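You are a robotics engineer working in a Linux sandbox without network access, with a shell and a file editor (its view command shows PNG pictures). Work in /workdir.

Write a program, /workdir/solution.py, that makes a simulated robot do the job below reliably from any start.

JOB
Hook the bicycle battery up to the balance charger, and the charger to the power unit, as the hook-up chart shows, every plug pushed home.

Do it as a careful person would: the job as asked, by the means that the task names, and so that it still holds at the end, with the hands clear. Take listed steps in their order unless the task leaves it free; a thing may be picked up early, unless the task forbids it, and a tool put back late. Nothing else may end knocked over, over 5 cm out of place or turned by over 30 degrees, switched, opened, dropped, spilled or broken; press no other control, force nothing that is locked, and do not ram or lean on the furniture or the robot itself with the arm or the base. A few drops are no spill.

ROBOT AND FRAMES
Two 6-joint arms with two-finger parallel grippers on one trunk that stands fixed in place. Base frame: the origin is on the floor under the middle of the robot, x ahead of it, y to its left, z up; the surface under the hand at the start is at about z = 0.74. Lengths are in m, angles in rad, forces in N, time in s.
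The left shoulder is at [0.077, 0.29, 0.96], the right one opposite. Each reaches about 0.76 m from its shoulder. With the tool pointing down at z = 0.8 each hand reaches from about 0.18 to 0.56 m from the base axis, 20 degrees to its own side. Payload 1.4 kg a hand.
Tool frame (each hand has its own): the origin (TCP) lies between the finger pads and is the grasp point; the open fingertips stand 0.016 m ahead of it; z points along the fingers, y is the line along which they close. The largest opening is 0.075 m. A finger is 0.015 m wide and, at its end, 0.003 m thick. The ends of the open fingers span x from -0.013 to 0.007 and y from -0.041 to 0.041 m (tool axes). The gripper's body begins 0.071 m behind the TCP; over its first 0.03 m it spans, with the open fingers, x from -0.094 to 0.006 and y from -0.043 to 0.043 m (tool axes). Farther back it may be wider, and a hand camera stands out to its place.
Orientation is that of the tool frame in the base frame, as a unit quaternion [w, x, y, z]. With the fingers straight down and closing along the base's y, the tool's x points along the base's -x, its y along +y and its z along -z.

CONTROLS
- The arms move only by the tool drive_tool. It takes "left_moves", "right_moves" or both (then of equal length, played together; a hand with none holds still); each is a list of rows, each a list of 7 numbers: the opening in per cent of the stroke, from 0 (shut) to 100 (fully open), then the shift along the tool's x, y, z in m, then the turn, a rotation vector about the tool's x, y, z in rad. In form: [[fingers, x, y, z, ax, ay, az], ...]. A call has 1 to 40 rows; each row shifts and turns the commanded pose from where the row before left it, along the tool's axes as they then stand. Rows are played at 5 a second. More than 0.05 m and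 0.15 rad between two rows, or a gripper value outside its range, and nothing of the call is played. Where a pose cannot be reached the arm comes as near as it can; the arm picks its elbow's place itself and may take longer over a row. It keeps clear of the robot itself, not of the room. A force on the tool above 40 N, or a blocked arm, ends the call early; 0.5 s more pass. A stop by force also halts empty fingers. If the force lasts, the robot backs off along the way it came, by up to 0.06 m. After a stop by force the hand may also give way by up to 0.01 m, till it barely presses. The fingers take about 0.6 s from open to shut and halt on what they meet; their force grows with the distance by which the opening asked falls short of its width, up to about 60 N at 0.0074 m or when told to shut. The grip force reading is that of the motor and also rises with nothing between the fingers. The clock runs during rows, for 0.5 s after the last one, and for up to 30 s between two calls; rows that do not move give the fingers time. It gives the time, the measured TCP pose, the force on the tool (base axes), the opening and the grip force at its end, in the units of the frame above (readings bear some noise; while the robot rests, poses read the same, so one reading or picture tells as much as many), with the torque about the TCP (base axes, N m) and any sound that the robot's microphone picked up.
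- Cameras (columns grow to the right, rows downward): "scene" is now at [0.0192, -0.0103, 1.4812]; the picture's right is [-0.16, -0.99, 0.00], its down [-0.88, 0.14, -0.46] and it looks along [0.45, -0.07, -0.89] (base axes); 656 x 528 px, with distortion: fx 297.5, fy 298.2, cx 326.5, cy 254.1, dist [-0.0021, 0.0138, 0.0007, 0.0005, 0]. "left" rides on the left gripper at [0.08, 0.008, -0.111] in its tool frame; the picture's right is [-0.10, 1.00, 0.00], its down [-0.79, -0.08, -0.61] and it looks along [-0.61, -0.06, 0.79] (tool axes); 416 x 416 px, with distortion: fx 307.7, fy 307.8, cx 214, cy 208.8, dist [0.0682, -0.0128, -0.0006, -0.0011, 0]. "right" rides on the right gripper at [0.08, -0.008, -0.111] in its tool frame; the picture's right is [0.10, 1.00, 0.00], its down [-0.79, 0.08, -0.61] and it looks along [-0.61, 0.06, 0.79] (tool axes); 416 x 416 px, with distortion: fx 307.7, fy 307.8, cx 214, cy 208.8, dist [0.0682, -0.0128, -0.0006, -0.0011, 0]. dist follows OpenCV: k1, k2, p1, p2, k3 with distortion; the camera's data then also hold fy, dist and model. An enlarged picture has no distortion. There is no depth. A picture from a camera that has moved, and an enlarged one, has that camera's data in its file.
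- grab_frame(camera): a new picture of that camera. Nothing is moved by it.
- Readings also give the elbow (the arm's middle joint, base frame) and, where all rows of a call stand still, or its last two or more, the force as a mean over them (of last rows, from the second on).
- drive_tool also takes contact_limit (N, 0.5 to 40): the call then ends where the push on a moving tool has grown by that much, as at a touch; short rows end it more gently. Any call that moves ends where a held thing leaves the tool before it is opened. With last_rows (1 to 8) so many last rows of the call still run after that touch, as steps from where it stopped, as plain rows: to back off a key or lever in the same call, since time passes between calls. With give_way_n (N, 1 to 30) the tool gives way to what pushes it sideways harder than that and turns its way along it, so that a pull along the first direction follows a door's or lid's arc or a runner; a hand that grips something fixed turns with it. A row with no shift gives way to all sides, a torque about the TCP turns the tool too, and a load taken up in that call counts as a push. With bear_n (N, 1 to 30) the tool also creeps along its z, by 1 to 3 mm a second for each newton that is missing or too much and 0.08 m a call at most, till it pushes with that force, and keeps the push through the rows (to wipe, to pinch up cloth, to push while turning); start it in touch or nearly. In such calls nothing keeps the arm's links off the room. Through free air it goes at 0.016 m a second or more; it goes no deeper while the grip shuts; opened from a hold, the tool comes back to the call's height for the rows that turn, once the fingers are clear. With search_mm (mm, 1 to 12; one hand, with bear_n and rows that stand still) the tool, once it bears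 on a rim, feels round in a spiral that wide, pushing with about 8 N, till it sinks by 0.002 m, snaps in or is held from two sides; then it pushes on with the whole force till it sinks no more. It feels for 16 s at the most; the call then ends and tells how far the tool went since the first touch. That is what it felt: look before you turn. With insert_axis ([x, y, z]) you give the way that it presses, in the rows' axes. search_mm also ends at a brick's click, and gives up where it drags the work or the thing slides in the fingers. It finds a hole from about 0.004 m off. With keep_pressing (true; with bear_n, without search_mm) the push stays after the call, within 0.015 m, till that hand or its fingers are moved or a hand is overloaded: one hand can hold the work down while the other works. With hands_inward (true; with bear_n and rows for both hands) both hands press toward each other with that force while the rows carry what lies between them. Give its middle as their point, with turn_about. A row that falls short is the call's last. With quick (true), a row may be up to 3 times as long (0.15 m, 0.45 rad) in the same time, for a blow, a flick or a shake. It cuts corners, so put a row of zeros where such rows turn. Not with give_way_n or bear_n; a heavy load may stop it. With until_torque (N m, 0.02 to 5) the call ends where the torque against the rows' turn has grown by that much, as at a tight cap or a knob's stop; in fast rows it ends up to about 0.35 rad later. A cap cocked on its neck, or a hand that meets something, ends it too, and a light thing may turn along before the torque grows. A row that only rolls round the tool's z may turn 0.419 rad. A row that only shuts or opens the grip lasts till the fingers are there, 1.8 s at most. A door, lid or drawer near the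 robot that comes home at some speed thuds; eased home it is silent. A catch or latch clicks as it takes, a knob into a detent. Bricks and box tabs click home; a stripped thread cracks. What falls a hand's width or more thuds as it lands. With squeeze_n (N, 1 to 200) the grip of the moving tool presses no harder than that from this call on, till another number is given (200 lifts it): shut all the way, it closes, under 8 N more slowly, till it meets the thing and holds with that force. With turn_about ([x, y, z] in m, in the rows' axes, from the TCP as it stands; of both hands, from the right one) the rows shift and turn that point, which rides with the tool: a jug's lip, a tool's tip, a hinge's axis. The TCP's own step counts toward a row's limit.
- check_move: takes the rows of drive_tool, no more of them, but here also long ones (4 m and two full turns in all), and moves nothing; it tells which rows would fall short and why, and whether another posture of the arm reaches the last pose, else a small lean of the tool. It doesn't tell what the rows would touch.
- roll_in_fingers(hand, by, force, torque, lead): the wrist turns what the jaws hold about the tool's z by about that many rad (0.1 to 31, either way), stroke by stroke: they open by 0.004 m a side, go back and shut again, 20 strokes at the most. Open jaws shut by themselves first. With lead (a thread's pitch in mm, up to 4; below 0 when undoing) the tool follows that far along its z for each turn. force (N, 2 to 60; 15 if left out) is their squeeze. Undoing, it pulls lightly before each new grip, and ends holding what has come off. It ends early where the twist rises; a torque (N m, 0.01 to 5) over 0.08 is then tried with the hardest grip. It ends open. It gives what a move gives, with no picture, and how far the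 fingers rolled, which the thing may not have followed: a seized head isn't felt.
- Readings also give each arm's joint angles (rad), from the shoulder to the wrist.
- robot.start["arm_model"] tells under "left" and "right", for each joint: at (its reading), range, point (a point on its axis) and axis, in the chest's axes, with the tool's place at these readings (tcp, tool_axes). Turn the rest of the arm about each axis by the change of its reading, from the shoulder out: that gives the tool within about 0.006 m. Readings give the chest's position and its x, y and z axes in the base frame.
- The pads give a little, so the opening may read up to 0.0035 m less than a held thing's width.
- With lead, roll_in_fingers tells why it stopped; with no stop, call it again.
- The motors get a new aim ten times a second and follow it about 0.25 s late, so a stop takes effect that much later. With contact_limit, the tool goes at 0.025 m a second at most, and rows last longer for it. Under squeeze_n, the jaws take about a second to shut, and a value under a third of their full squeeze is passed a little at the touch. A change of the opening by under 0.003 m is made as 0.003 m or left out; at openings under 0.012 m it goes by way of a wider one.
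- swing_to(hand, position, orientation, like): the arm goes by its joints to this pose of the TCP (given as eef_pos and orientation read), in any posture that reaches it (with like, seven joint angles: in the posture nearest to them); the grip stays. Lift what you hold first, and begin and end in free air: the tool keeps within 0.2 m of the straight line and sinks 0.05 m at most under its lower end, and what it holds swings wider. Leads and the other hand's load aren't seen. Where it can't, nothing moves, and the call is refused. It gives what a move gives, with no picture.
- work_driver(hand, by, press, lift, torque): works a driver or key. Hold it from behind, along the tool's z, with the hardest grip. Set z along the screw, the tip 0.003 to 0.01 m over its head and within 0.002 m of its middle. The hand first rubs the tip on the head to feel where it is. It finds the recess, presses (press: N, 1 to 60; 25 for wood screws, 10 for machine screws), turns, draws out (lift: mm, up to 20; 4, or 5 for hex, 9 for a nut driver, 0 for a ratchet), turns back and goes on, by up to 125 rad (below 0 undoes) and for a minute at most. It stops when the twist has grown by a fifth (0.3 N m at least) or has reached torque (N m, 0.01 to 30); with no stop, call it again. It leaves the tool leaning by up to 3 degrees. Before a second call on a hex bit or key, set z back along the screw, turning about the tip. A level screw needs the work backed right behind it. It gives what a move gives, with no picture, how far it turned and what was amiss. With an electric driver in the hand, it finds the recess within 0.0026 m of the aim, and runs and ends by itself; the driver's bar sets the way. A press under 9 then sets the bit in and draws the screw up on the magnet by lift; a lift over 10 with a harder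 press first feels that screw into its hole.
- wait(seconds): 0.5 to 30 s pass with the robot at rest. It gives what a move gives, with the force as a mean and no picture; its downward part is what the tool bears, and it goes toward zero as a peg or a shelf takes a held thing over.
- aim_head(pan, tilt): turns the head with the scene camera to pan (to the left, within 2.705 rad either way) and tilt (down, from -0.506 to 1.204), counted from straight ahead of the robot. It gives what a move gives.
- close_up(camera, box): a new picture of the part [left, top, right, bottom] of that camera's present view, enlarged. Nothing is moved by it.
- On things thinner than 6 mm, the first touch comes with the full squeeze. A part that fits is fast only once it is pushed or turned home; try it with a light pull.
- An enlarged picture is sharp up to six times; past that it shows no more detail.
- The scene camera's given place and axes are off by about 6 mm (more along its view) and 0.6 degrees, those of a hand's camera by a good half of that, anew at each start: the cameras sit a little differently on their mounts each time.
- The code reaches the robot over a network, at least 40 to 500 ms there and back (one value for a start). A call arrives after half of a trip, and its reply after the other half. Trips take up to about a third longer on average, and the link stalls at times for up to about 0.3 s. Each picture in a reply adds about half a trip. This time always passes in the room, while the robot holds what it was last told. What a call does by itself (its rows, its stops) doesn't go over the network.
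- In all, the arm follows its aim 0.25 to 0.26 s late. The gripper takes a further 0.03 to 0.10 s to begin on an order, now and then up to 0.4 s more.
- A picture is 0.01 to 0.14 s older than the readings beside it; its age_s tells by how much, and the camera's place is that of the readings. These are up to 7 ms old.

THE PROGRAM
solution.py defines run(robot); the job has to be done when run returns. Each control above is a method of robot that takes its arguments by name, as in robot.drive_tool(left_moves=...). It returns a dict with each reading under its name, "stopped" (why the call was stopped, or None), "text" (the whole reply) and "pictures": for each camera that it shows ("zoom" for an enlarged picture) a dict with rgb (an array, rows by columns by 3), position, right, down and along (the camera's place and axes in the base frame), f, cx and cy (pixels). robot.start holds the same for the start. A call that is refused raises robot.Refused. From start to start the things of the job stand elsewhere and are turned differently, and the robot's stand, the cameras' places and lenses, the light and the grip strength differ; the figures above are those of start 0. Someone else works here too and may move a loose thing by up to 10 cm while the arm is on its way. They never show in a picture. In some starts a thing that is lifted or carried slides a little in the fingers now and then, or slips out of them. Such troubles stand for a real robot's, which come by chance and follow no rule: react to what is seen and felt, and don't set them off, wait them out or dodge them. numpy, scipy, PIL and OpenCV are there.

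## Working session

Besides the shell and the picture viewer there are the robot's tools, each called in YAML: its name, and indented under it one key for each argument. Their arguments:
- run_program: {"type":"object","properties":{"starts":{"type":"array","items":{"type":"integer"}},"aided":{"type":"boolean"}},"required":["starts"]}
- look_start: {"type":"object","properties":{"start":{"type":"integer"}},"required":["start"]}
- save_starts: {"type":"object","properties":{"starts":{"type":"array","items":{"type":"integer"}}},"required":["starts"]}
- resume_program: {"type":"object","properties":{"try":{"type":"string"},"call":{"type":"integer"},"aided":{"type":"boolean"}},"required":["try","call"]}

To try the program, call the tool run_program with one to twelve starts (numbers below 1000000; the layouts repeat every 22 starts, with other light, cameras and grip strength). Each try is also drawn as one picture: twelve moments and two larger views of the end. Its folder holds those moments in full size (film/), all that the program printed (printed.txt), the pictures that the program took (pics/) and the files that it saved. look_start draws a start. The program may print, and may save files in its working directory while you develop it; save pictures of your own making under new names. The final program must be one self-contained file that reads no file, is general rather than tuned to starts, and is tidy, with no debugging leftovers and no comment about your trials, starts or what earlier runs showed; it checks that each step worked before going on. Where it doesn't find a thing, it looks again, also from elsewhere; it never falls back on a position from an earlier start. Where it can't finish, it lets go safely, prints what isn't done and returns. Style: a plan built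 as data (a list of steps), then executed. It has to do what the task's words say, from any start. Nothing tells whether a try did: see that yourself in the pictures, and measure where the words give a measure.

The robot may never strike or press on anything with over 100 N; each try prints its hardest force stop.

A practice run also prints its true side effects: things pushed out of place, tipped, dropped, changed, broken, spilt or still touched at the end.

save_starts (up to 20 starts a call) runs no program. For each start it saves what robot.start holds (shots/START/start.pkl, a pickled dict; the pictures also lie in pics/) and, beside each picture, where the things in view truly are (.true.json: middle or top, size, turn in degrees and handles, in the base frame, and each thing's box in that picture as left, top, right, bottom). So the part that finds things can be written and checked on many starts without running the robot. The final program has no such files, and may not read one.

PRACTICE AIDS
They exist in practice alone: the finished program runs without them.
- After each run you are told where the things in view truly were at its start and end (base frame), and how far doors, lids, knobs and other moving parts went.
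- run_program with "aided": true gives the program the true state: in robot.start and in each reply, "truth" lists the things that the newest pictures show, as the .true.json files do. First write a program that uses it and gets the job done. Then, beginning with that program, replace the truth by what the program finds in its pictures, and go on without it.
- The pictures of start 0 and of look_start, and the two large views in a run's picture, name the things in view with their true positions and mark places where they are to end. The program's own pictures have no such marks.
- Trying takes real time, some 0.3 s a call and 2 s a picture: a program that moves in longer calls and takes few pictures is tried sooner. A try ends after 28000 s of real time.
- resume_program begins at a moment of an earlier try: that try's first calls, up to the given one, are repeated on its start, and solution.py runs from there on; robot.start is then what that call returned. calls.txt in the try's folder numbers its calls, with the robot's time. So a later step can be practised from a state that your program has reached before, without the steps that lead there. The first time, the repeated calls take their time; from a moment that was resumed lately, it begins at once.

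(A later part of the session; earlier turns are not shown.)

```bash
cd /workdir && cat src/f_survey.py src/g_job.py; cat dbg_head.py dbg_tail.py sh.py
```

```text
# ---------------------------------------------------------------- survey of the bench

PLUG_HEIGHT = 6 * MM
AREA = np.array([(0.17, -0.50), (0.78, 0.58)])
GRAIN = 0.7 * MM


def flat(x, y, height, yaw):
    """A level pose at this height over the bench."""
    return pose((x, y, BENCH + height), (0, 0, yaw))


def plan_view(views):
    """Joins views from one place into one that looks straight down; later ones lie on top."""
    place = views[0].camera[:3, 3]
    camera = pose(place, np.array([1, -1, 0]) * np.pi / np.sqrt(2))
    focal, centre = (place[2] - BENCH) / GRAIN, (AREA[1] - place[:2])[::-1] / GRAIN
    rays = camera[:3, :3] @ np.column_stack([np.eye(3, 2), [*-centre, focal]])
    rgb = np.zeros((*((AREA[1] - AREA[0]) / GRAIN).astype(int), 3), np.float32)
    for view in views:
        warp = np.column_stack([view.focal * np.eye(3, 2), [*view.centre, 1]]) @ view.camera[:3, :3].T @ rays
        cv2.warpPerspective(view.rgb, warp, rgb.shape[1::-1], rgb, cv2.INTER_LINEAR | cv2.WARP_INVERSE_MAP,
                            cv2.BORDER_TRANSPARENT)
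    return View(rgb, focal, centre, camera)


class Survey:
    """What the head's camera shows of the devices and the plugs."""

    def __init__(self, views, least):
        self.view, self.least = plan_view(views), least
        self.devices = {name: self.find_device(name) for name in DEVICES}
        self.depths = {(name, colour): self.depth_in(PLUGS[colour], self.socket(name, colour))
                       for name, device in DEVICES.items() for colour in device.sockets}
        for name, T in self.devices.items():
            self.view.cover(self.shape_of(name), T, 1 * MM)
        behind = self.view.project(apply(self.devices["charger"], (0.11, 0, 0)))[1]
        self.view.covered[:max(int(behind), 0)] = 1
        self.loose = {}
        for colour, plug in PLUGS.items():
            self.pair_off(colour, self.find_loose(plug, len(self.empty(colour))))
        DBG.show(self.view, [(self.shape_of(n), T) for n, T in self.devices.items()] + [(PLUGS[c].shape, T) for (_, c), T in self.loose.items()], "survey")  #dbg

    def socket(self, name, colour):
        return self.devices[name] @ DEVICES[name].sockets[colour]

    def empty(self, colour):
        return [key for key, depth in self.depths.items() if key[1] == colour and depth is None]

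    def is_home(self, name, colour):
        return (self.depths[name, colour] or 0) > PLUGS[colour].nose - 2 * MM

    def shape_of(self, name):
        """A device's shape, with the plugs in its sockets hiding parts of it."""
        return DEVICES[name].shape + [
            (None, apply(socket @ PLUGS[colour].at_depth(self.depths[name, colour]), points))
            for colour, socket in DEVICES[name].sockets.items() if self.depths[name, colour] is not None
            for _, points in PLUGS[colour].shape[1:]]

    def pair_off(self, colour, plugs):
        """Gives each loose plug one of the empty sockets, so that the ways are short."""
        def way(keys):
            return sum(((self.socket(*key) - T)[:2, 3] ** 2).sum() for key, T in zip(keys, plugs))

        self.loose.update(zip(min(itertools.permutations(self.empty(colour)), key=way), plugs))

    def in_lane(self, key):
        """The other loose plugs that a plug in this socket would bury under its lead."""
        places = {other: offset(self.socket(*key), T) for other, T in self.loose.items() if other != key}
        return [other for other, (x, y, *_) in places.items() if x > -0.11 and abs(y) < 20 * MM]

    def clutter(self, T, x, y):
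        """The share of a patch of the bench, given by its ranges in mm around a pose, that leads take up."""
        grid = np.array(list(itertools.product(np.arange(*x), np.arange(*y), [0]))) * MM
        pixels = self.view.project(apply(T, grid))
        rgb = self.view.colours_at(pixels)
        around = self.view.colours_at(self.view.project(apply(T, (grid - grid.mean(0)) * 8)))
        ratio = rgb / np.median(around, axis=0)
        return np.mean((ratio.max(1) > 1.3) | (ratio.min(1) < 0.5))

    def crowding(self, plug, T, shift):
        """How much is in the way of the fingers beside a plug."""
        x, y = (shift / MM - 9, shift / MM + 7), plug.width / 2 / MM
        return max(self.clutter(T, x, (y + 3, y + 11)), self.clutter(T, x, (-y - 10, -y - 2)))

    def clearance(self, tool, gap):
        """How near the hand comes to a device."""
        points = hand_points(gap)
        local = {name: apply(inverse(T) @ tool, points) for name, T in self.devices.items()}
        return min(np.maximum(DEVICES[name].bounds[0] - p, p - DEVICES[name].bounds[1]).max(1).min()
                   for name, p in local.items())

    def levelled(self, T, height):
        """Moves a pose along the line of sight to its known height."""
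        ray = (T - self.view.camera)[:3, 3]
        return flat(*(T[:3, 3] + ray * (BENCH + height - T[2, 3]) / ray[2])[:2], height, yaw_of(T))

    def find_device(self, name):
        shape, fits = DEVICES[name].shape, []
        guesses = [flat(x, y, 0, yaw * DEG) for x in (0.41, 0.52) for y in np.arange(-0.35, 0.5, 0.1)
                   for yaw in range(-28, 29, 7)]
        for _, T in self.view.search(shape, guesses, 70 * MM, 7)[:3]:
            T = self.view.search(shape, [T @ pose(turn=(0, 0, yaw * DEG)) for yaw in range(-6, 7, 2)], 15 * MM, 3)[0][1]
            fits.append(self.view.fit(shape, T, T, spread(8, (0.5, 0.5, 3))))
        share, T = max(fits, key=first)
        DBG.p("survey", name, share, T[:2, 3] * 1e3, yaw_of(T) / DEG)  #dbg
        if share < 0.45:
            raise Trouble(f"the {name} is not to be seen")
        return self.levelled(T, 0)

    def depth_in(self, plug, socket):
        """How deep a plug sits in this socket, or None if there is none."""
        guesses = [socket @ plug.at_depth(depth) for depth in np.arange(plug.nose, 0, -3 * MM)]
        fits = [self.view.fit(plug.shape, T, T, spread((3, 1, 0.1), (0.1, 0.1, 2)), (3, 2, 1.5))[1] for T in guesses]
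        score, T = max([(self.view.likeness(plug, T), T) for T in fits], key=first)
        DBG.p("  socket", plug.colour, score, offset(socket, T @ plug.tip)[:2] * 1e3) if score > .25 else 0  #dbg
        return offset(socket, T @ plug.tip)[0] if score > 0.45 else None

    def find_loose(self, plug, count):
        """Poses of up to so many plugs of this kind that lie on the bench."""
        guesses = [flat(x, y, PLUG_HEIGHT, yaw * DEG) for x in (0.3, 0.5) for y in np.arange(-0.38, 0.5, 0.21)
                   for yaw in range(0, 360, 10)]
        found = []
        for _ in range(count):
            fits = [self.view.fit(plug.shape, T, T, spread((5, 5, 0.5), (2, 2, 8)), (4, 3, 2, 1.5))[1]
                    for _, T in self.view.search(plug.shape, guesses, 110 * MM, 3)[:8]]
            score, T = max([(self.view.likeness(plug, T), T) for T in fits], key=first)
            DBG.p("  loose", plug.colour, score, T[:2, 3] * 1e3, yaw_of(T) / DEG)  #dbg
            if score > self.least:
                found.append(self.levelled(T, PLUG_HEIGHT))
                self.view.cover(plug.shape, T, 2 * MM)
        return found


# ---------------------------------------------------------------- the job

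CHART = [[("battery", "yellow"), ("charger", "yellow"), ("battery", "white"), ("charger", "white")],
         [("charger", "red"), ("power unit", "red"), ("charger", "black"), ("power unit", "black")]]
HEAD_AIMS = [(0.05, 1.0), (0.3, 0.9), (-0.2, 1.1)]
ATTEMPTS = 6


class Job:
    def __init__(self, robot):
        self.robot, self.head = robot, Camera(robot, "scene")
        self.hands = {side: Hand(robot, side) for side in PARKING}
        self.head_aim, self.head_place, self.seen = None, None, None
        self.tried = []

    def raise_arm(self, side):
        hand = self.hands[side]
        hand.move(hand_pose((*hand.tool[:2, 3], PARKING[side][2, 3]), 0, 15 * DEG), PARKING[side])

    def look(self, wanted=None):
        """Surveys the bench with both hands parked; looks from elsewhere where something is missing."""
        for hand in self.hands.values():
            hand.park()
        for aim, least in zip(HEAD_AIMS, (0.62, 0.55, 0.45)):
            if aim != self.head_aim:
                self.robot.aim_head(pan=aim[0], tilt=aim[1])
                self.head_aim = aim
                self.head_place = camera_pose(self.robot.grab_frame(camera="scene")["pictures"]["scene"])
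                self.head.balance(self.head.view(self.head_place, (0.4, 0.05, BENCH), 0.15))
            views = [self.head.view(self.head_place, (0.44, y, BENCH), radius)
                     for y, radius in ((0.04, 0.65), (0.3, 0.25), (-0.22, 0.25), (0.04, 0.24))]
            try:
                self.seen = Survey(views, least)
            except Trouble:
                if aim == HEAD_AIMS[-1]:
                    raise
                continue
            if wanted is None or wanted in self.seen.loose or self.seen.depths[wanted] is not None:
                return
        raise Trouble(f"the {wanted[1]} plug is not to be seen")

    def calibrate(self, side):
        """Finds where this hand's camera sits, then, from the charger, how its joints read."""
        hand, charger = self.hands[side], DEVICES["charger"]
        device, socket = self.seen.devices["charger"], charger.sockets["red" if side == "left" else "white"]
        hand.opening, mounts = 50 * MM, []
        for x, y in ((-0.13, 0), (-0.13, 0.03), (-0.15, -0.03)):
            hand.move(device @ socket @ hand_pose((x, y, 0.07), 0, 10 * DEG))
            mounts.append(hand.find_mount())
            if mounts[-1][0] > 0.9:
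                break
        share, mount = max(mounts, key=first)
        if share < 0.6:
            raise Trouble("the fingertips are not to be seen")
        hand.mount = mount
        hand.move(device @ socket @ hand_pose((-0.08, 0, 0.06), 0, 32 * DEG))
        hand.correct(device @ inverse(hand.find_device(charger.shape, device, socket, 0.15)) @ hand.tool)
        DBG.p("offsets", hand.offsets / DEG)  #dbg
        hand.park()

    def free_places(self, key):
        """Poses on the bench before a socket where its plug could be laid, the least cluttered first."""
        x, y = self.seen.socket(*key)[:2, 3]
        places = [flat(x - back * MM, y + aside * MM, PLUG_HEIGHT, 0)
                  for aside in (0, -12, 12, -24, 24) for back in (75, 60, 90, 105)]
        return sorted(places, key=lambda T: round(self.seen.clutter(T, (-20, 30), (-22, 23)) * 30))

    def choose_grip(self, key, T, to_socket):
        """The best hand and grasp for a plug, and where it has to be laid first, if anywhere."""
        seen, plug = self.seen, PLUGS[key[1]]
        home, place = seen.socket(*key) @ plug.at_depth(plug.nose), self.free_places(key)[0]
        ways = [(0, tilt, 0, home) for tilt in (30, 35, 25, 38, 20) if to_socket]
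        if key in seen.loose:
            ways += [(0.2 + share, tilt, shift * MM, place @ pose(turn=(0, 0, share * yaw_of(T))))
                     for tilt in (30, 38, 15, 0) for shift in (0, 6, 12) for share in (0, 0.5)]
        options = []
        for (extra, tilt, shift, goal), hand in itertools.product(ways, self.hands.values()):
            kind = (key, hand.side, shift, goal is home)
            stretch = max(np.linalg.norm(end[:2, 3] - hand.model["point"][0, :2]) for end in (T, goal))
            cost = extra + seen.crowding(plug, T, shift) + abs(tilt - 31) / 150 + stretch + 0.12 * self.tried.count(kind)
            options.append((cost, kind, hand, grasp_pose(tilt * DEG, shift), goal))
        for cost, kind, hand, grasp, goal in sorted(options, key=first):
            if (min(seen.clearance(end @ grasp, plug.width + 10 * MM) for end in (T, goal)) > 4 * MM
                    and hand.reaches(raised(T @ grasp, 45 * MM), pose((-8 * MM, 0, 0)) @ T @ grasp, goal @ grasp)):
                self.tried.append(kind)
                DBG.p("CHOICE", kind, "tilt", np.arcsin(grasp[0, 2]) / DEG, "cost", cost, "crowd", seen.crowding(plug, T, kind[2]), T[:2, 3] * 1e3, yaw_of(T) / DEG)  #dbg
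                margin = 3.5 * MM if seen.crowding(plug, T, kind[2]) > 0.1 else 6 * MM
                return hand, grasp, margin, None if goal is home else goal
        raise Trouble(f"no hand can get at the {plug.colour} plug")

    def shift_plug(self, key, to_socket):
        """Takes the plug that is meant for a socket into it, or to a free place before it."""
        seen, plug = self.seen, PLUGS[key[1]]
        lying = key in seen.loose
        T = seen.loose[key] if lying else seen.socket(*key) @ plug.at_depth(seen.depths[key])
        hand, grasp, margin, place = self.choose_grip(key, T, to_socket)
        hand.take(plug, T, grasp, margin, lying)
        if place is not None:
            hand.lay(place)
            return
        if lying:
            hand.carry(raised(seen.socket(*key) @ plug.at_depth(-40 * MM), 8 * MM))
        insertion = Insertion(hand, seen.shape_of(key[0]), seen.devices[key[0]], DEVICES[key[0]].sockets[key[1]])
        for rise in (0, 0, 1.2 * MM, -1.2 * MM):
            if lying:
                hand.find_held()
                tool = seen.socket(*key) @ plug.at_depth(plug.nose) @ inverse(hand.held)
                DBG.p("clearance", seen.clearance(tool, plug.width) * 1e3)  #dbg
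                if seen.clearance(tool, plug.width) < 0 or -tool[2, 2] < np.cos(46 * DEG):
                    raise Trouble(f"the {plug.colour} plug sits askew in the fingers")
            if (not lying or insertion.enter(rise)) and insertion.push_home() or insertion.depth > 5 * MM:
                hand.let_go()
                return
            insertion.back_off()
            lying = True
        raise Trouble(f"the {plug.colour} plug does not go in")

    def plug_in(self, name, colour):
        """Works on one socket till the head's camera shows its plug home."""
        key, cleared = (name, colour), []
        for _ in range(ATTEMPTS):
            if key not in self.seen.loose and self.seen.depths[key] is None:
                self.look(key)
            if self.seen.is_home(*key):
                return
            in_lane = [other for other in self.seen.in_lane(key) if sum(kind[0] == other for kind in self.tried) < 2]
            if in_lane:
                self.shift_plug(in_lane[0], False)
            else:
                self.shift_plug(key, True)
            self.look()
        if not self.seen.is_home(*key):
            raise Trouble(f"the {colour} plug does not stay home")

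    def recover(self):
        """Lays down what a hand holds, opens the fingers and surveys the bench anew."""
        for hand in self.hands.values():
            if hand.plug and hand.gap > 5 * MM:
                T = hand.tool @ hand.held
                front = min(device[0, 3] for device in self.seen.devices.values())
                attempt(hand.lay, flat(min(T[0, 3], front - 60 * MM), T[1, 3], PLUG_HEIGHT, yaw_of(T)))
            if hand.opening == 0:
                hand.let_go()
        self.look()

    def plan_plugs(self):
        """The chart's stages in their order; within each, free plugs with short ways come first."""
        def effort(key):
            if key not in self.seen.loose:
                return np.inf
            T = self.seen.loose[key]
            return (len(self.seen.in_lane(key)) + self.seen.crowding(PLUGS[key[1]], T, 0)
                    + np.linalg.norm((self.seen.socket(*key) - T)[:2, 3]))

        return [(self.plug_in, *key) for stage in CHART for key in sorted(stage, key=effort)]

    def execute(self, plan):
        """Takes the steps in turn, each till it has worked. Tells whether all did."""
        for step in plan:
            DBG.p("STEP", step[0].__name__, *step[1:])  #dbg
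            for _ in range(ATTEMPTS):
                if attempt(*step):
                    break
                attempt(self.recover)
            else:
                return False
        return True


def attempt(action, *arguments):
    try:
        action(*arguments)
    except Trouble as trouble:
        print(f"{action.__name__}: {trouble}")
        DBG.p("TROUBLE", action.__name__, trouble)  #dbg
        return False
    return True


def run(robot):
    job = Job(robot)
    preparation = [(job.raise_arm, "left"), (job.raise_arm, "right"), (job.look,),
                   (job.calibrate, "left"), (job.calibrate, "right"), (job.look,)]
    if job.execute(preparation):
        plan = job.plan_plugs()
        job.execute(plan + plan)
    undone = [f"{colour} lead to the {name}" for stage in CHART for name, colour in stage
              if not (job.seen and job.seen.is_home(name, colour))]
    print("Not done: " + ", ".join(undone) if undone else "All eight plugs are home.")
import pickle as _pk, numpy as _np, time as _time
_np.set_printoptions(precision=2,suppress=True,linewidth=220)
class _DBG:
    def __init__(s): s.log=[];s.lines=[];s.t=0;s.n=0;s.k=0
    def p(s,*a): s.lines.append('[%d %.0f] '%(s.n,s.t)+' '.join(('%.2f'%x if isinstance(x,(float,_np.floating)) else str(x)) for x in a))
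    def drive(s,arm,aim,n):
        r=arm.reply;s.t=r['time_s']
        s.log.append(('drive',arm.side,aim,arm.tool,arm.joints,n,{k:v for k,v in r.items() if k not in('pictures',)}))
        extra=[l for l in r['text'].split('\n') if not l.startswith(('time_s','left_','right_','chest','head pan','left joints','right joints','stops so far','stopped in'))]
        if extra or r['stopped']: s.p('   TEXT',r['stopped'],extra)
    def rec(s,*a): s.log.append(a)
    def show(s,v,items,txt=''):
        g=135/_np.percentile(v.rgb,80);im=_np.clip(v.rgb*g,0,255).astype(_np.uint8)
        im[v.covered>0]=(im[v.covered>0]*.8+(0,0,30)).astype(_np.uint8)
        for (shape,T),col in zip(items,[(0,255,0),(255,0,255),(0,255,255)]*9):
            _,px,n,t=v.outline(shape,T,4)
            for u,w in px.round().astype(int):
                if 0<=u<im.shape[1] and 0<=w<im.shape[0]: im[w,u]=col
        cv2.putText(im,'%d %s'%(s.n,txt),(3,14),0,.45,(255,255,0),1)
        s.log.append(('img',s.n,txt,cv2.imencode('.jpg',im[:,:,::-1],[1,92])[1]))
    def wrap(s,robot):
        class W:
            def __getattr__(w,k):
                f=getattr(robot,k)
                if k in('start','Refused'): return f
                def g(**a):
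                    s.n+=1;r=f(**a)
                    if k in('close_up','grab_frame'):
                        s.truth=r.get('truth');s.log.append(('pic',s.n,a,{c:{x:y for x,y in p.items() if x!='rgb'} for c,p in r['pictures'].items()},s.truth))
                    return r
                return g
        return W()
    def save(s):
        _pk.dump(s.log,open('log.pkl','wb'));open('notes.txt','w').write('\n'.join(s.lines)+'\n')
DBG=_DBG()
_run=run
def run(robot):
    try: _run(DBG.wrap(robot))
    finally: DBG.save()
"""python3 sh.py rundir [regex] [from] [to] [cols] [width]"""
import sys,re
from dev import *
a=sys.argv+[None]*6
L=pickle.load(open('runs/'+a[1]+'/log.pkl','rb'))
ims=[cv2.imdecode(e[3],1)[:,:,::-1] for e in L if e[0]=='img' and re.search(a[2] or '',e[2]) and int(a[3] or 0)<=e[1]<=int(a[4] or 1e6)]
print(len(ims));mont(ims[:30],int(a[5] or 5),w=int(a[6] or 380))
```

```bash
cd /workdir && ls runs/015_start0; grep -v settle runs/015_start0/notes.txt | cut -c1-220 | head -150
```

```text
calls.txt
film
film.png
log.pkl
notes.txt
pics
printed.txt
solution.py
[0 0] STEP raise_arm left
[1 4] STEP raise_arm right
[2 7] STEP look
[9 7] survey power unit 0.98 [500.29 226.44] 0.05
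[9 7] survey charger 0.99 [499.65 -29.47] 0.10
[9 7] survey battery 0.88 [ 485.49 -239.61] -0.45
[9 7]   loose red 0.99 [381.12 136.81] 26.45
[9 7]   loose red 0.99 [349.78 221.99] 24.66
[9 7]   loose black 0.82 [383.55  90.6 ] -6.65
[9 7]   loose black 0.91 [380.52   0.61] -7.05
[9 7]   loose yellow 0.99 [448.   -35.99] -17.85
[9 7]   loose yellow 0.98 [ 418.29 -124.63] -18.48
[9 7]   loose white 0.97 [ 431.11 -270.59] 5.57
[9 7]   loose white 0.96 [ 442.07 -363.35] 5.68
[9 7] STEP calibrate left
[11 19] fingers 0.95 [-0.98  1.2   2.2 ]
[13 21] device 0.96 [ 7.08 -0.47 -7.61 -0.19  1.9  -0.57]
[13 21] offsets [ 1.59 -2.32  0.    3.04 -1.55  2.17  1.43]
[15 27] STEP calibrate right
[17 30] fingers 0.89 [-0.73 -1.68 -2.89]
[19 32] fingers 0.87 [-0.72 -1.66 -2.86]
[21 34] fingers 0.91 [-0.72 -1.66 -2.84]
[23 36] device 1.00 [  8.55  -9.31 -11.63   0.14   2.81  -2.82]
[23 36] offsets [ 2.15 -3.71  0.    4.7  -3.7   1.1  -1.44]
[25 41] STEP look
[29 41] survey power unit 0.98 [500.23 226.42] 0.04
[29 41] survey charger 0.99 [499.63 -29.46] 0.09
[29 41] survey battery 0.88 [ 485.53 -239.64] -0.46
[29 41]   loose red 0.99 [349.77 221.99] 24.69
[29 41]   loose red 0.99 [381.17 136.85] 26.38
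[29 41]   loose black 0.87 [383.55  90.61] -6.68
[29 41]   loose black 0.94 [380.55   0.62] -7.06
[29 41]   loose yellow 0.99 [447.99 -35.98] -17.87
[29 41]   loose yellow 0.98 [ 418.27 -124.62] -18.50
[29 41]   loose white 0.97 [ 431.11 -270.61] 5.93
[29 41]   loose white 0.97 [ 442.07 -363.35] 5.67
[29 41] STEP plug_in battery yellow
[30 41] check every row is in reach
[30 41] CHOICE (('battery', 'yellow'), 'right', 0, True) tilt 38.00 cost 0.46 crowd 0.00 [ 418.26 -124.62] -18.50
[32 52] plug 0.97 [ 0.62 -0.31  2.53  0.04  0.09 -0.  ]
[34 53] plug 0.94 [ 0.61 -1.17  0.76 -0.02 -0.14 -0.26]
[37 56] plug 0.82 [-0.59  0.53  0.71  0.07 -0.47  0.17]
[37 56] grasp miss [-0.7  -2.01  0.22 -0.52  0.71  0.08]
[38 57] gap 16.80
[40 59] held 0.93 [ 0.53  0.02  0.02 -0.17 -0.14  0.28] slid 0.99 [-0.64 -0.04  0.43 -0.49 -0.09  0.26] 16.80
[42 62] device 0.95 [-1.17  1.23  0.52  0.11  0.45 -0.32]
[42 62]    tip [-39.22  -1.62   6.7   -0.22  -0.27   0.09]
[43 62] held 0.81 [-0.08 -0.    0.02 -0.16 -0.15  0.12] slid 0.87 [-1.03 -0.03  0.35 -0.32 -0.    0.15] 16.80
[43 62] clearance 6.72
[45 64] device 0.92 [ 0.6   1.74  1.27 -0.03  2.28  0.17]
[45 64]    tip [-15.51  -1.48  -3.3    0.21  -2.03  -0.21]
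[49 68] device 0.92 [ 0.67  1.78  0.34 -0.04  0.39 -0.08]
[49 68]    tip [-4.41 -1.31 -0.55  0.06 -0.42  0.01]
[53 71] device 0.93 [-0.24  0.42 -0.32 -0.1   0.33  0.  ]
[53 71]    tip [-4.08 -0.9   0.3   0.02 -0.22  0.05]
[55 72] device 0.96 [-0.27  0.22  0.1  -0.07  0.11  0.  ]
[55 72]    tip [-3.58 -0.66 -0.37  0.   -0.17 -0.02]
[58 75] device 0.97 [ 1.83 -1.63  0.35  0.14  0.06 -0.23]
[58 75]    tip [ 0.75  0.77  0.26 -0.17  0.1   0.22]
[59 77] PUSH 8
[60 77] device 0.93 [ 0.48  0.11  0.26 -0.06 -0.04 -0.12]
[60 77]    tip [ 2.47  0.57  0.34 -0.28  0.59  0.61]
[61 80] PUSH 14
[62 80] device 0.91 [10.46  6.09  1.22  0.29  0.01 -4.75]
[62 80]    tip [ 3.51  0.44  0.32  0.93 -1.32  5.28]
[63 83] PUSH 14
[64 83] device 0.90 [ 0.87 -0.05  0.18  0.02 -0.09 -0.21]
[64 83]    tip [ 3.99  0.56  0.4  -0.09  0.42  0.46]
[65 88]    TEXT None ['heard: snap']
[65 88] PUSH 20
[66 88] device 0.91 [ 1.37 -1.72  0.29 -0.32 -0.09  0.81]
[66 88]    tip [ 6.88  0.26  0.5   0.05  0.09 -0.83]
[74 95] survey power unit 0.98 [500.26 226.43] 0.04
[74 95] survey charger 0.99 [499.6  -29.47] 0.11
[74 95] survey battery 0.75 [ 496.78 -236.7 ] -4.19
[74 95]   socket yellow 0.67 [ 9.01 -0.29]
[74 95]   loose red 0.99 [349.75 221.98] 24.67
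[74 95]   loose red 0.95 [381.13 136.8 ] 26.44
[74 95]   loose black 0.92 [383.5   90.62] -6.74
[74 95]   loose black 0.93 [379.94  -0.3 ] -4.43
[74 95]   loose yellow 1.00 [449.1  -40.11] 6.01
[74 95]   loose white 0.97 [ 442.07 -363.34] 5.49
[74 95]   loose white 0.96 [ 431.11 -270.59] 5.80
[74 95] STEP plug_in charger yellow
[75 95] check every row is in reach
[75 95] CHOICE (('charger', 'yellow'), 'right', 0.012, False) tilt 30.00 cost 0.75 crowd 0.08 [449.04 -40.1 ] 6.01
[77 106] plug 0.98 [ 1.2   3.88  4.42 -0.05  0.73  0.55]
[79 108] plug 0.90 [-0.8   1.28  0.75  0.    0.18  0.12]
[82 110] plug 0.89 [-0.63  0.17  0.38  0.09 -0.11  0.04]
[82 110] grasp miss [ 1.43 -1.33  0.31 -0.2   0.14 -0.15]
[83 112] gap 16.80
[85 113] held 0.87 [-2.08  0.06  0.02  0.21  0.84 -0.09] slid 0.86 [-1.59  0.1  -0.28  0.2   0.66 -0.08] 16.80
[95 125] survey power unit 0.98 [500.2 226.4] 0.04
[95 125] survey charger 0.99 [499.58 -29.47] 0.10
[95 125] survey battery 0.73 [ 496.79 -236.7 ] -4.20
[95 125]   socket yellow 0.69 [ 8.9  -0.21]
[95 125]   loose red 0.99 [349.76 221.98] 24.70
[95 125]   loose red 0.98 [381.14 136.8 ] 26.46
[95 125]   loose black 0.92 [379.97  -0.33] -4.32
[95 125]   loose black 0.87 [383.55  90.52] -6.43
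[95 125]   loose yellow 0.99 [421.31 -81.35] 2.30
[95 125]   loose white 0.97 [ 442.06 -363.34] 5.50
[95 125]   loose white 0.96 [ 431.1  -270.59] 5.77
[96 125] check every row is in reach
[96 125] CHOICE (('charger', 'yellow'), 'right', 0, True) tilt 30.00 cost 0.54 crowd 0.05 [421.29 -81.35] 2.30
[98 135] plug 0.98 [-0.54  1.26  2.08 -0.08  0.64  0.92]
[101 138] plug 0.89 [-0.38  0.49  1.11 -0.08  0.04  0.12]
[104 141] plug 0.89 [-0.36 -0.23  0.48 -0.02 -0.14  0.11]
[104 141] grasp miss [ 0.64 -0.84  0.24 -0.22  0.27 -0.21]
[105 142] gap 17.20
[107 143] held 0.87 [-0.75 -0.02  0.01 -0.39 -0.26  0.22] slid 0.90 [-1.21 -0.03  0.25 -0.4  -0.12  0.2 ] 16.80
[109 146] device 0.99 [-0.5   1.91  5.33 -0.21  0.12 -0.19]
[109 146]    tip [-39.13  -1.93   3.2    0.33   0.18   0.8 ]
[110 146] held 0.62 [-0.14  0.03  0.01 -0.21  0.58  0.14] slid 0.58 [-0.55  0.03  1.4  -0.02 -5.94 -0.05] 16.80
[110 146] clearance 5.55
[112 148] device 1.00 [ 1.8  -0.27  0.53  0.06  0.01 -0.18]
[112 148]    tip [-14.13   0.66  -0.61  -0.04   0.01   0.52]
[116 151] device 1.00 [0.16 1.34 0.83 0.14 0.02 0.11]
[116 151]    tip [-3.69 -0.87  0.02  0.06  0.15  0.01]
[119 154] device 1.00 [ 1.88  0.3   0.05 -0.04 -0.16 -0.22]
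[119 154]    tip [ 1.24 -0.19 -0.64 -0.37  0.84  0.31]
[120 156] PUSH 8
[121 156] device 1.00 [ 0.61 -0.18  0.07  0.   -0.06  0.18]
[121 156]    tip [ 1.88  0.22 -0.62 -0.55  0.97  0.28]
[122 159] PUSH 14
[123 159] device 1.00 [ 0.09  0.12 -0.41  0.    0.09 -0.14]
[123 159]    tip [ 3.77  0.32 -0.57 -0.67  0.62  0.66]
[124 163]    TEXT None ['heard: snap']
[124 163] PUSH 20
[125 163] device 1.00 [-0.46  0.37  0.4   0.    0.   -0.  ]
[125 163]    tip [ 8.1   0.32 -0.49 -0.04  0.05  0.26]
[133 171] survey power unit 0.98 [500.22 226.41] 0.03
[133 171] survey charger 0.91 [500.57 -29.46] 0.11
[133 171] survey battery 0.75 [ 496.8 -236.7] -4.19
[133 171]   socket yellow 0.73 [ 8.56 -0.23]
[133 171]   socket yellow 0.68 [ 8.88 -0.29]
[133 171]   loose red 0.99 [349.76 221.99] 24.69
[133 171]   loose red 0.95 [381.11 136.77] 26.51
[133 171]   loose black 0.94 [379.97  -0.31] -4.39
[133 171]   loose black 0.87 [383.5   90.59] -6.60
[133 171]   loose white 0.97 [ 442.06 -363.34] 5.50
[133 171]   loose white 0.96 [ 431.11 -270.6 ] 5.92
[133 171] STEP plug_in battery white
[134 171] check every row is in reach
[134 171] CHOICE (('charger', 'white'), 'right', 0.0, False) tilt 30.00 cost 0.73 crowd 0.12 [ 431.08 -270.57] 5.92
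[136 180] plug 0.96 [ 0.09  8.56 -0.82 -0.24  1.6   0.62]
[140 184] plug 0.94 [-0.38 -0.99  1.67 -0.09 -0.61 -0.03]
[143 187] plug 0.93 [-0.48 -0.54  0.23 -0.03 -0.29 -0.13]
[143 187] grasp miss [-0.85  1.42 -0.07  0.06  0.47  0.2 ]
[144 188] gap 20.30
```

```bash
cd /workdir && python3 sh.py 015_start0 survey 0 9999 3 620; cat lib.py dev.py pd.py t2.py
```

```text
13
import glob
for _f in sorted(glob.glob('/workdir/src/*.py')): exec(compile(open(_f).read(),_f,'exec'))
from dev import *
def overlay(v,items,scale=1,txt=''):
    im=bright(v.rgb); im[v.covered>0]=(im[v.covered>0]*.7+(0,0,40)).astype(np.uint8)
    im=cv2.resize(im,None,fx=scale,fy=scale,interpolation=cv2.INTER_CUBIC)
    for shape,T,col in items:
        _,px,n,t=v.outline(shape,T,4)
        for p in px[v.shows(px)]:
            u,w=((p+.5)*scale-.5).round().astype(int); im[w,u]=col
            if scale>1: im[w:w+2,u:u+2]=col
    cv2.putText(im,txt,(3,14),0,.45,(255,255,0),1)
    return im
def mkview(p,cam=None): return View(p['rgb'],p['f'],(p['cx'],p['cy']),camera_pose(p) if cam is None else cam)
MOUNT={'left':np.array([[-0.0972, -0.7867, -0.6097, 0.0803], [0.9953, -0.0769, -0.0595, 0.0078], [-0.0001, -0.6125, 0.7904, -0.1107], [0.0, 0.0, 0.0, 1.0]]),'right':np.array([[0.0974, -0.7867, -0.6096, 0.0803], [0.9952, 0.0772, 0.0594, -0.0078], [0.0003, -0.6125, 0.7905, -0.1103], [0.0, 0.0, 0.0, 1.0]])}
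for _m in MOUNT.values(): _m[:3,:3]=Rot.from_matrix(_m[:3,:3]).as_matrix()
DN={'green power unit':'power unit','blue balance charger':'charger','grey bicycle battery':'battery'}
def true_dev(t): return pose((*t['centre'][:2],.74),(0,0,np.radians(t['yaw']+90)))@pose((-.05,0,0))
def true_plug(t):
    k=PLUGS[t['name'].split()[0]]
    return pose(t['centre'],(0,0,np.radians(t['yaw']+90)))@pose(((k.length-k.nose)/2,0,0))
class _Nil:
    def __getattr__(s,k): return lambda *a,**k:None
DBG=_Nil()
def fake_arm(side,s=0):
    class R: start=pickle.load(open(f'/workdir/shots/{s}/start.pkl','rb'))
    return Arm(R,side)
import pickle,cv2,numpy as np,sys,glob
from scipy.spatial.transform import Rotation as Rot
np.set_printoptions(precision=2,suppress=True,linewidth=220)
def toolT(r,h):
    q=r[h+'_orientation'];T=np.eye(4);T[:3,:3]=Rot.from_quat(list(q[1:])+[q[0]]).as_matrix();T[:3,3]=r[h+'_eef_pos'];return T
def camT(p):
    T=np.eye(4);T[:3,:3]=Rot.from_matrix(np.array([p['right'],p['down'],p['along']]).T).as_matrix();T[:3,3]=p['position'];return T
def mont(ims,c,f='v/a.png',w=None):
    if w: ims=[cv2.resize(i,(w,int(i.shape[0]*w/i.shape[1])),interpolation=cv2.INTER_AREA) for i in ims]
    H=max(i.shape[0] for i in ims);W=max(i.shape[1] for i in ims)
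    ims=[np.pad(i,((0,H-i.shape[0]),(0,W-i.shape[1]),(0,0))) for i in ims]
    while len(ims)%c: ims.append(np.zeros_like(ims[0]))
    cv2.imwrite(f,np.vstack([np.hstack(ims[i:i+c]) for i in range(0,len(ims),c)])[:,:,::-1])
def bright(im,g=None):
    g=g or 135/np.percentile(im,80); return np.clip(im*g,0,255).astype(np.uint8)
def plot(series,w=400,h=220,line=False,title=''):
    im=np.full((h,w,3),255,np.uint8);X=np.concatenate([s[0] for s in series]);Y=np.concatenate([s[1] for s in series])
    x0,x1,y0,y1=X.min(),X.max()+1e-9,Y.min(),Y.max()+1e-9
    f=lambda x,y:(int(40+(x-x0)/(x1-x0)*(w-50)),int(h-20-(y-y0)/(y1-y0)*(h-30)))
    for lo,hi,k in((x0,x1,0),(y0,y1,1)):
        st=10**np.floor(np.log10((hi-lo)/2));st*=[1,2,5][int((hi-lo)/st>7)+int((hi-lo)/st>14)]
        for t in np.arange(np.ceil(lo/st)*st,hi,st):
            a,b=(f(t,y0),f(t,y1)) if k==0 else (f(x0,t),f(x1,t));cv2.line(im,a,b,(210,210,210),1)
            cv2.putText(im,'%g'%round(t,6),(a[0]-8,h-5) if k==0 else (0,a[1]+4),0,.35,(0,0,0))
    for (x,y),c in zip(series,[(220,0,0),(0,0,220),(0,150,0),(200,120,0),(150,0,150),(0,150,150)]*9):
        P=[f(*p) for p in zip(x,y)]
        for p in P: cv2.circle(im,p,2,c,-1)
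        if line: cv2.polylines(im,[np.array(P)],False,c,1)
    cv2.putText(im,title,(50,12),0,.4,(0,0,0))
    return im
from lib import *
L=pickle.load(open('runs/'+sys.argv[1]+'/log.pkl','rb'));s=int(sys.argv[1].split('start')[1]);A={h:fake_arm(h,s%22) for h in('left','right')};t=0
np.set_printoptions(precision=1)
for e in L:
    if e[0]!='drive':continue
    r=e[6];a=A[e[1]];dt=r['time_s']-t;t=r['time_s']
    if abs(e[2]-e[4]).max()>.06: print(e[1],'t %.1f dt %.1f rows %d'%(t,dt,e[5]),((e[2]-e[4])*1e3).round(),(a.kinematics(e[2])[0]-e[3])[:3,3]*1e3,r[e[1]+'_ft_force'],r[e[1]+'_torque'],(r['stopped'] or '')[:20])
import lib
from lib import *
import time
class P:
    def p(s,*a): s.l.append(a)
    def show(s,*a): pass
lib.DBG=D=P();ims=[]
for s in range(11):
    L=pickle.load(open(f'runs/007_start{s}/log.pkl','rb'));tr=[e[1] for e in L if e[0]=='truth'][0];D.l=[]
    t0=time.time();S=Survey([mkview(e[2]) for e in L if e[0]=='pic' and e[1]=='scene']);t1=time.time()
    items=[(sh,T,(0,255,0)) for sh,T in S.things()];E=[]
    for c,pl in PLUGS.items():
        for T in S.loose(pl,3):
            items.append((pl.shape,T,(0,255,0)))
            e=min([offset(pose(t['centre'],(0,0,np.radians(t['yaw']+90)))@pose((.009-(pl.tip[0,3]+.009)/2,0,0)),T)/spread(1,1) for t in tr if t['name']==c+' plug'],key=lambda e:np.hypot(*e[:2]));E.append('%.0f/%.0f'%(np.hypot(*e[:2]),e[5]))
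    print(s,'%.1f %.1f'%(t1-t0,time.time()-t1),' '.join('%s%s %.2f'%('S' if 'socket' in a[0] else '',a[1][0],a[2]) for a in D.l),'\n    ',*E)
    ims.append(overlay(S.view,items))
mont(ims[:4],2,w=960)
```

```bash
cd /workdir && grep -v -E 'settle|loose (red|black)|survey (power|charger)' runs/015_start0/notes.txt | awk -F'[][ ]' '$2>144' | cut -c1-200 | grep -v ' device ' | head -120
```

```text
[146 190] held 0.64 [ 2.07  0.06  0.03  0.26 -0.51  0.11] slid 0.68 [ 0.31 -0.03  0.82  0.4  -0.13 -0.16] 20.30
[156 202] survey battery 0.74 [ 496.8  -236.71] -4.19
[156 202]   socket yellow 0.74 [ 8.55 -0.21]
[156 202]   socket yellow 0.67 [ 8.87 -0.3 ]
[156 202]   loose white 1.00 [ 425.21 -116.58] 22.28
[156 202]   loose white 0.99 [ 443.99 -356.99] -33.91
[157 202] check every row is in reach
[157 202] CHOICE (('battery', 'white'), 'right', 0, True) tilt 38.00 cost 0.62 crowd 0.16 [ 443.96 -356.96] -33.91
[159 212] plug 0.94 [-3.01  9.47  1.06 -0.14  0.08  0.47]
[161 213] plug 0.77 [-0.03 -0.24  0.8  -0.17 -0.32 -0.07]
[164 216] plug 0.59 [ 0.19 -0.79  0.7   0.   -0.05 -0.06]
[164 216] grasp miss [-0.49  1.1   0.09  0.04 -0.21 -0.13]
[165 217] gap 19.90
[167 218] held 0.81 [ 0.39 -0.03  0.01 -0.05 -0.11 -0.06] slid 0.82 [-0.26 -0.    0.22  0.01  0.06  0.06] 19.90
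[169 223]    tip [-38.76  -7.89   7.26   0.03  -0.54  -1.03]
[170 223] held 0.85 [-0.11 -0.06  0.01  0.06 -0.1  -0.3 ] slid 0.86 [-0.46 -0.08  0.13  0.07  0.02 -0.31] 19.90
[170 223] clearance 6.62
[172 225]    tip [-12.61  -1.7   -3.15  -0.46  -0.73  -0.52]
[175 228]    tip [-4.51  1.59 -0.16 -0.03 -0.79  0.06]
[177 229]    tip [-3.84 -0.46  0.19  0.02 -0.73 -0.21]
[180 231]    tip [-1.21 -0.58 -4.69  0.02  0.92  0.16]
[183 234] held 0.63 [-0.25  0.02  0.01  0.01  0.74  0.08] slid 0.63 [-0.31  0.01  0.04  0.01  0.68  0.05] 19.90
[183 234] clearance 7.20
[185 237]    tip [-11.78   0.06  -0.82  -0.1    0.27   0.04]
[189 240]    tip [-3.36 -0.16 -0.38  0.18 -0.39  0.09]
[192 242]    tip [-0.66  0.15  0.17 -0.12  0.52  0.14]
[193 244] PUSH 8
[194 244]    tip [1.34 0.09 0.29 0.08 1.01 0.55]
[195 248] PUSH 14
[196 248]    tip [ 2.02  0.02  0.25 -0.29 -0.48 -4.69]
[197 252]    TEXT None ['heard: snap']
[197 252] PUSH 20
[198 252]    tip [ 5.58 -0.07  0.35  0.25 -0.05  0.29]
[206 260] survey battery 0.45 [506.09 233.93] -0.91
[206 260]   socket yellow 0.74 [ 8.61 -0.26]
[206 260]   loose yellow 0.68 [ 489.72 -217.46] 0.13
[206 260]   loose white 1.00 [ 426.19 -117.26] 25.20
[206 260]   loose white 0.90 [ 489.5  -274.58] -0.05
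[207 260] check every row is in reach
[207 260] CHOICE (('battery', 'white'), 'right', 0.0, False) tilt 38.00 cost 1.36 crowd 0.00 [ 426.16 -117.25] 25.20
[209 271] plug 0.97 [-2.33  3.62  0.85  0.04  0.36  0.34]
[213 274] plug 0.95 [-0.08 -0.3   0.91  0.36  0.09  0.15]
[216 277] plug 0.85 [-0.01 -0.71  0.32  0.08  0.02  0.12]
[216 277] grasp miss [-1.36 -0.15  0.11 -0.29  0.3  -0.04]
[217 278] gap 19.90
[219 280] held 0.93 [ 0.93 -0.05  0.02  0.5  -0.05 -0.16] slid 0.98 [-0.23 -0.12  0.41  0.5   0.33 -0.27] 19.90
[220 286]    TEXT stopped in row 28 (right hand): the force on the tool passed its limit at 40 N (the readings are from after the stop); the commanded pose is now the measured one ['heard: pop']
[220 286] TROUBLE plug_in stopped in row 28 (right hand): the force on the tool passed its limit at 40 N (the readings are from after the stop); the commanded pose is now the measured one
[230 298] survey battery 0.76 [ 501.25 -243.17] 0.12
[230 298]   socket yellow 0.73 [ 8.58 -0.23]
[230 298]   socket yellow 0.67 [8.15 0.04]
[230 298]   loose white 0.94 [ 377.37 -174.88] -79.90
[230 298]   loose white 0.73 [423.12 186.69] 47.20
[231 298] check every row is in reach
[231 298] CHOICE (('battery', 'white'), 'right', 0.012, False) tilt 30.00 cost 0.59 crowd 0.00 [ 377.34 -174.86] -79.90
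[233 309] plug 0.85 [ 1.78  1.15  4.87 -0.23  0.93 -0.01]
[237 313] plug 0.84 [0.59 0.1  1.16 0.35 0.01 0.09]
[240 315] plug 0.31 [-0.13  0.53 -0.44  0.15  0.14  0.32]
[240 315] TROUBLE plug_in the white plug is not where it was seen
[246 321] survey battery 0.75 [ 501.3  -243.19] 0.11
[246 321]   socket yellow 0.74 [ 8.6  -0.21]
[246 321]   socket yellow 0.69 [8.18 0.01]
[246 321]   loose white 0.94 [ 377.35 -174.85] -79.91
[246 321]   loose white 0.73 [423.12 186.7 ] 47.20
[247 321] check every row is in reach
[247 321] CHOICE (('battery', 'white'), 'right', 0.012, False) tilt 30.00 cost 0.71 crowd 0.00 [ 377.32 -174.84] -79.91
[249 332] plug 0.85 [ 1.55  0.97  4.96 -0.03  1.08  0.55]
[253 336] plug 0.82 [ 0.61  0.57  0.87  0.18  0.04 -0.45]
[256 338] plug 0.31 [-0.19  0.22 -0.24  0.14  0.15  0.23]
[256 338] TROUBLE plug_in the white plug is not where it was seen
[262 344] survey battery 0.75 [ 501.25 -243.16] 0.12
[262 344]   socket yellow 0.73 [ 8.59 -0.21]
[262 344]   socket yellow 0.67 [8.14 0.04]
[262 344]   loose white 0.96 [ 377.14 -175.08] -79.87
[262 344]   loose white 0.73 [423.14 186.68] 47.17
[263 344] check every row is in reach
[263 344] CHOICE (('battery', 'white'), 'right', 0.006, False) tilt 30.00 cost 0.74 crowd 0.16 [ 377.14 -175.08] -79.87
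[265 355] plug 0.86 [1.92 0.72 5.05 0.01 0.75 0.37]
[267 357] plug 0.86 [ 0.67  0.9   0.6   0.28 -0.04 -0.21]
[270 360] plug 0.46 [-0.68  0.    0.63  0.2  -0.62  0.14]
[270 360] grasp miss [-0.11 -0.36 -0.8  -0.06  0.81 -0.13]
[271 361] gap 19.90
[273 362] held 0.70 [ 3.19  0.12  0.03 -0.05 -0.48 -0.04] slid 0.71 [-0.08  0.06  1.53 -0.06  0.29 -0.06] 19.90
[283 378] survey battery 0.76 [ 501.24 -243.16] 0.11
[283 378]   socket yellow 0.73 [ 8.61 -0.22]
[283 378]   socket yellow 0.69 [8.11 0.01]
[283 378]   loose white 0.97 [ 434.3  -263.71] -10.45
[283 378]   loose white 0.83 [432.07  24.51] 41.63
[284 378] check every row is in reach
[284 378] CHOICE (('battery', 'white'), 'right', 0, True) tilt 38.00 cost 0.81 crowd 0.22 [ 434.26 -263.68] -10.45
[286 388] plug 0.97 [-1.5   5.57 -0.51 -0.05  0.21  0.59]
[290 391] plug 0.82 [-0.47  0.4   1.56 -0.03 -0.07  0.1 ]
[293 394] plug 0.58 [-1.62 -0.79  1.3  -0.2  -1.45 -1.03]
[293 394] grasp miss [ 0.79 -0.91 -0.6  -0.05  1.3   0.94]
[294 396] gap 19.90
[296 397] held 0.54 [ 1.03  0.1   0.07 -0.14 -3.67  0.01] slid 0.74 [-1.17 -0.06  0.96 -0.26 -2.35  0.1 ] 19.90
[298 400]    tip [-42.89  -4.84   7.59  -0.11  -0.12  -0.7 ]
[299 400] held 0.84 [-0.86 -0.03  0.03  0.03  1.91  0.06] slid 0.84 [-0.64 -0.02 -0.05  0.03  1.84  0.06] 19.90
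[299 400] clearance 4.09
[301 403]    tip [-16.04  -3.23  -4.26  -0.26  -0.21  -0.42]
[305 406]    tip [-5.26 -0.18 -1.21 -0.12 -0.51  0.16]
[307 407]    tip [-4.51  0.01 -0.41  0.09 -0.59  0.01]
[310 410]    tip [-2.7   0.13  1.39 -0.11  0.9   0.14]
[311 412] PUSH 8
[312 412]    tip [-0.57  0.29  1.48 -0.12  1.15  0.15]
[313 415]    TEXT None ['heard: snap']
[313 415] PUSH 14
[314 415]    tip [ 3.48  0.24  1.37 -0.07  0.2   0.28]
[315 420] PUSH 20
[316 420]    tip [3.43 0.26 1.41 0.05 0.62 0.14]
[317 423]    TEXT stopped in row 13 (right hand): the arm was blocked; the commanded pose is now the measured one []
[317 423] TROUBLE plug_in stopped in row 13 (right hand): the arm was blocked; the commanded pose is now the measured one
[318 426]    TEXT None ['heard: pop']
[327 434] survey battery 0.45 [505.95 233.87] -0.87
[327 434]   socket yellow 0.74 [ 8.6  -0.23]
[327 434]   loose yellow 0.85 [ 468.96 -205.84] -12.29
[327 434]   loose white 0.99 [ 444.78 -264.84] -10.16
[327 434]   loose white 0.82 [431.45  22.  ] 44.09
[328 434] check every row is in reach
[328 434] CHOICE (('battery', 'white'), 'left', 0, True) tilt 38.00 cost 0.51 crowd 0.00 [431.43  22.  ] 44.09
```

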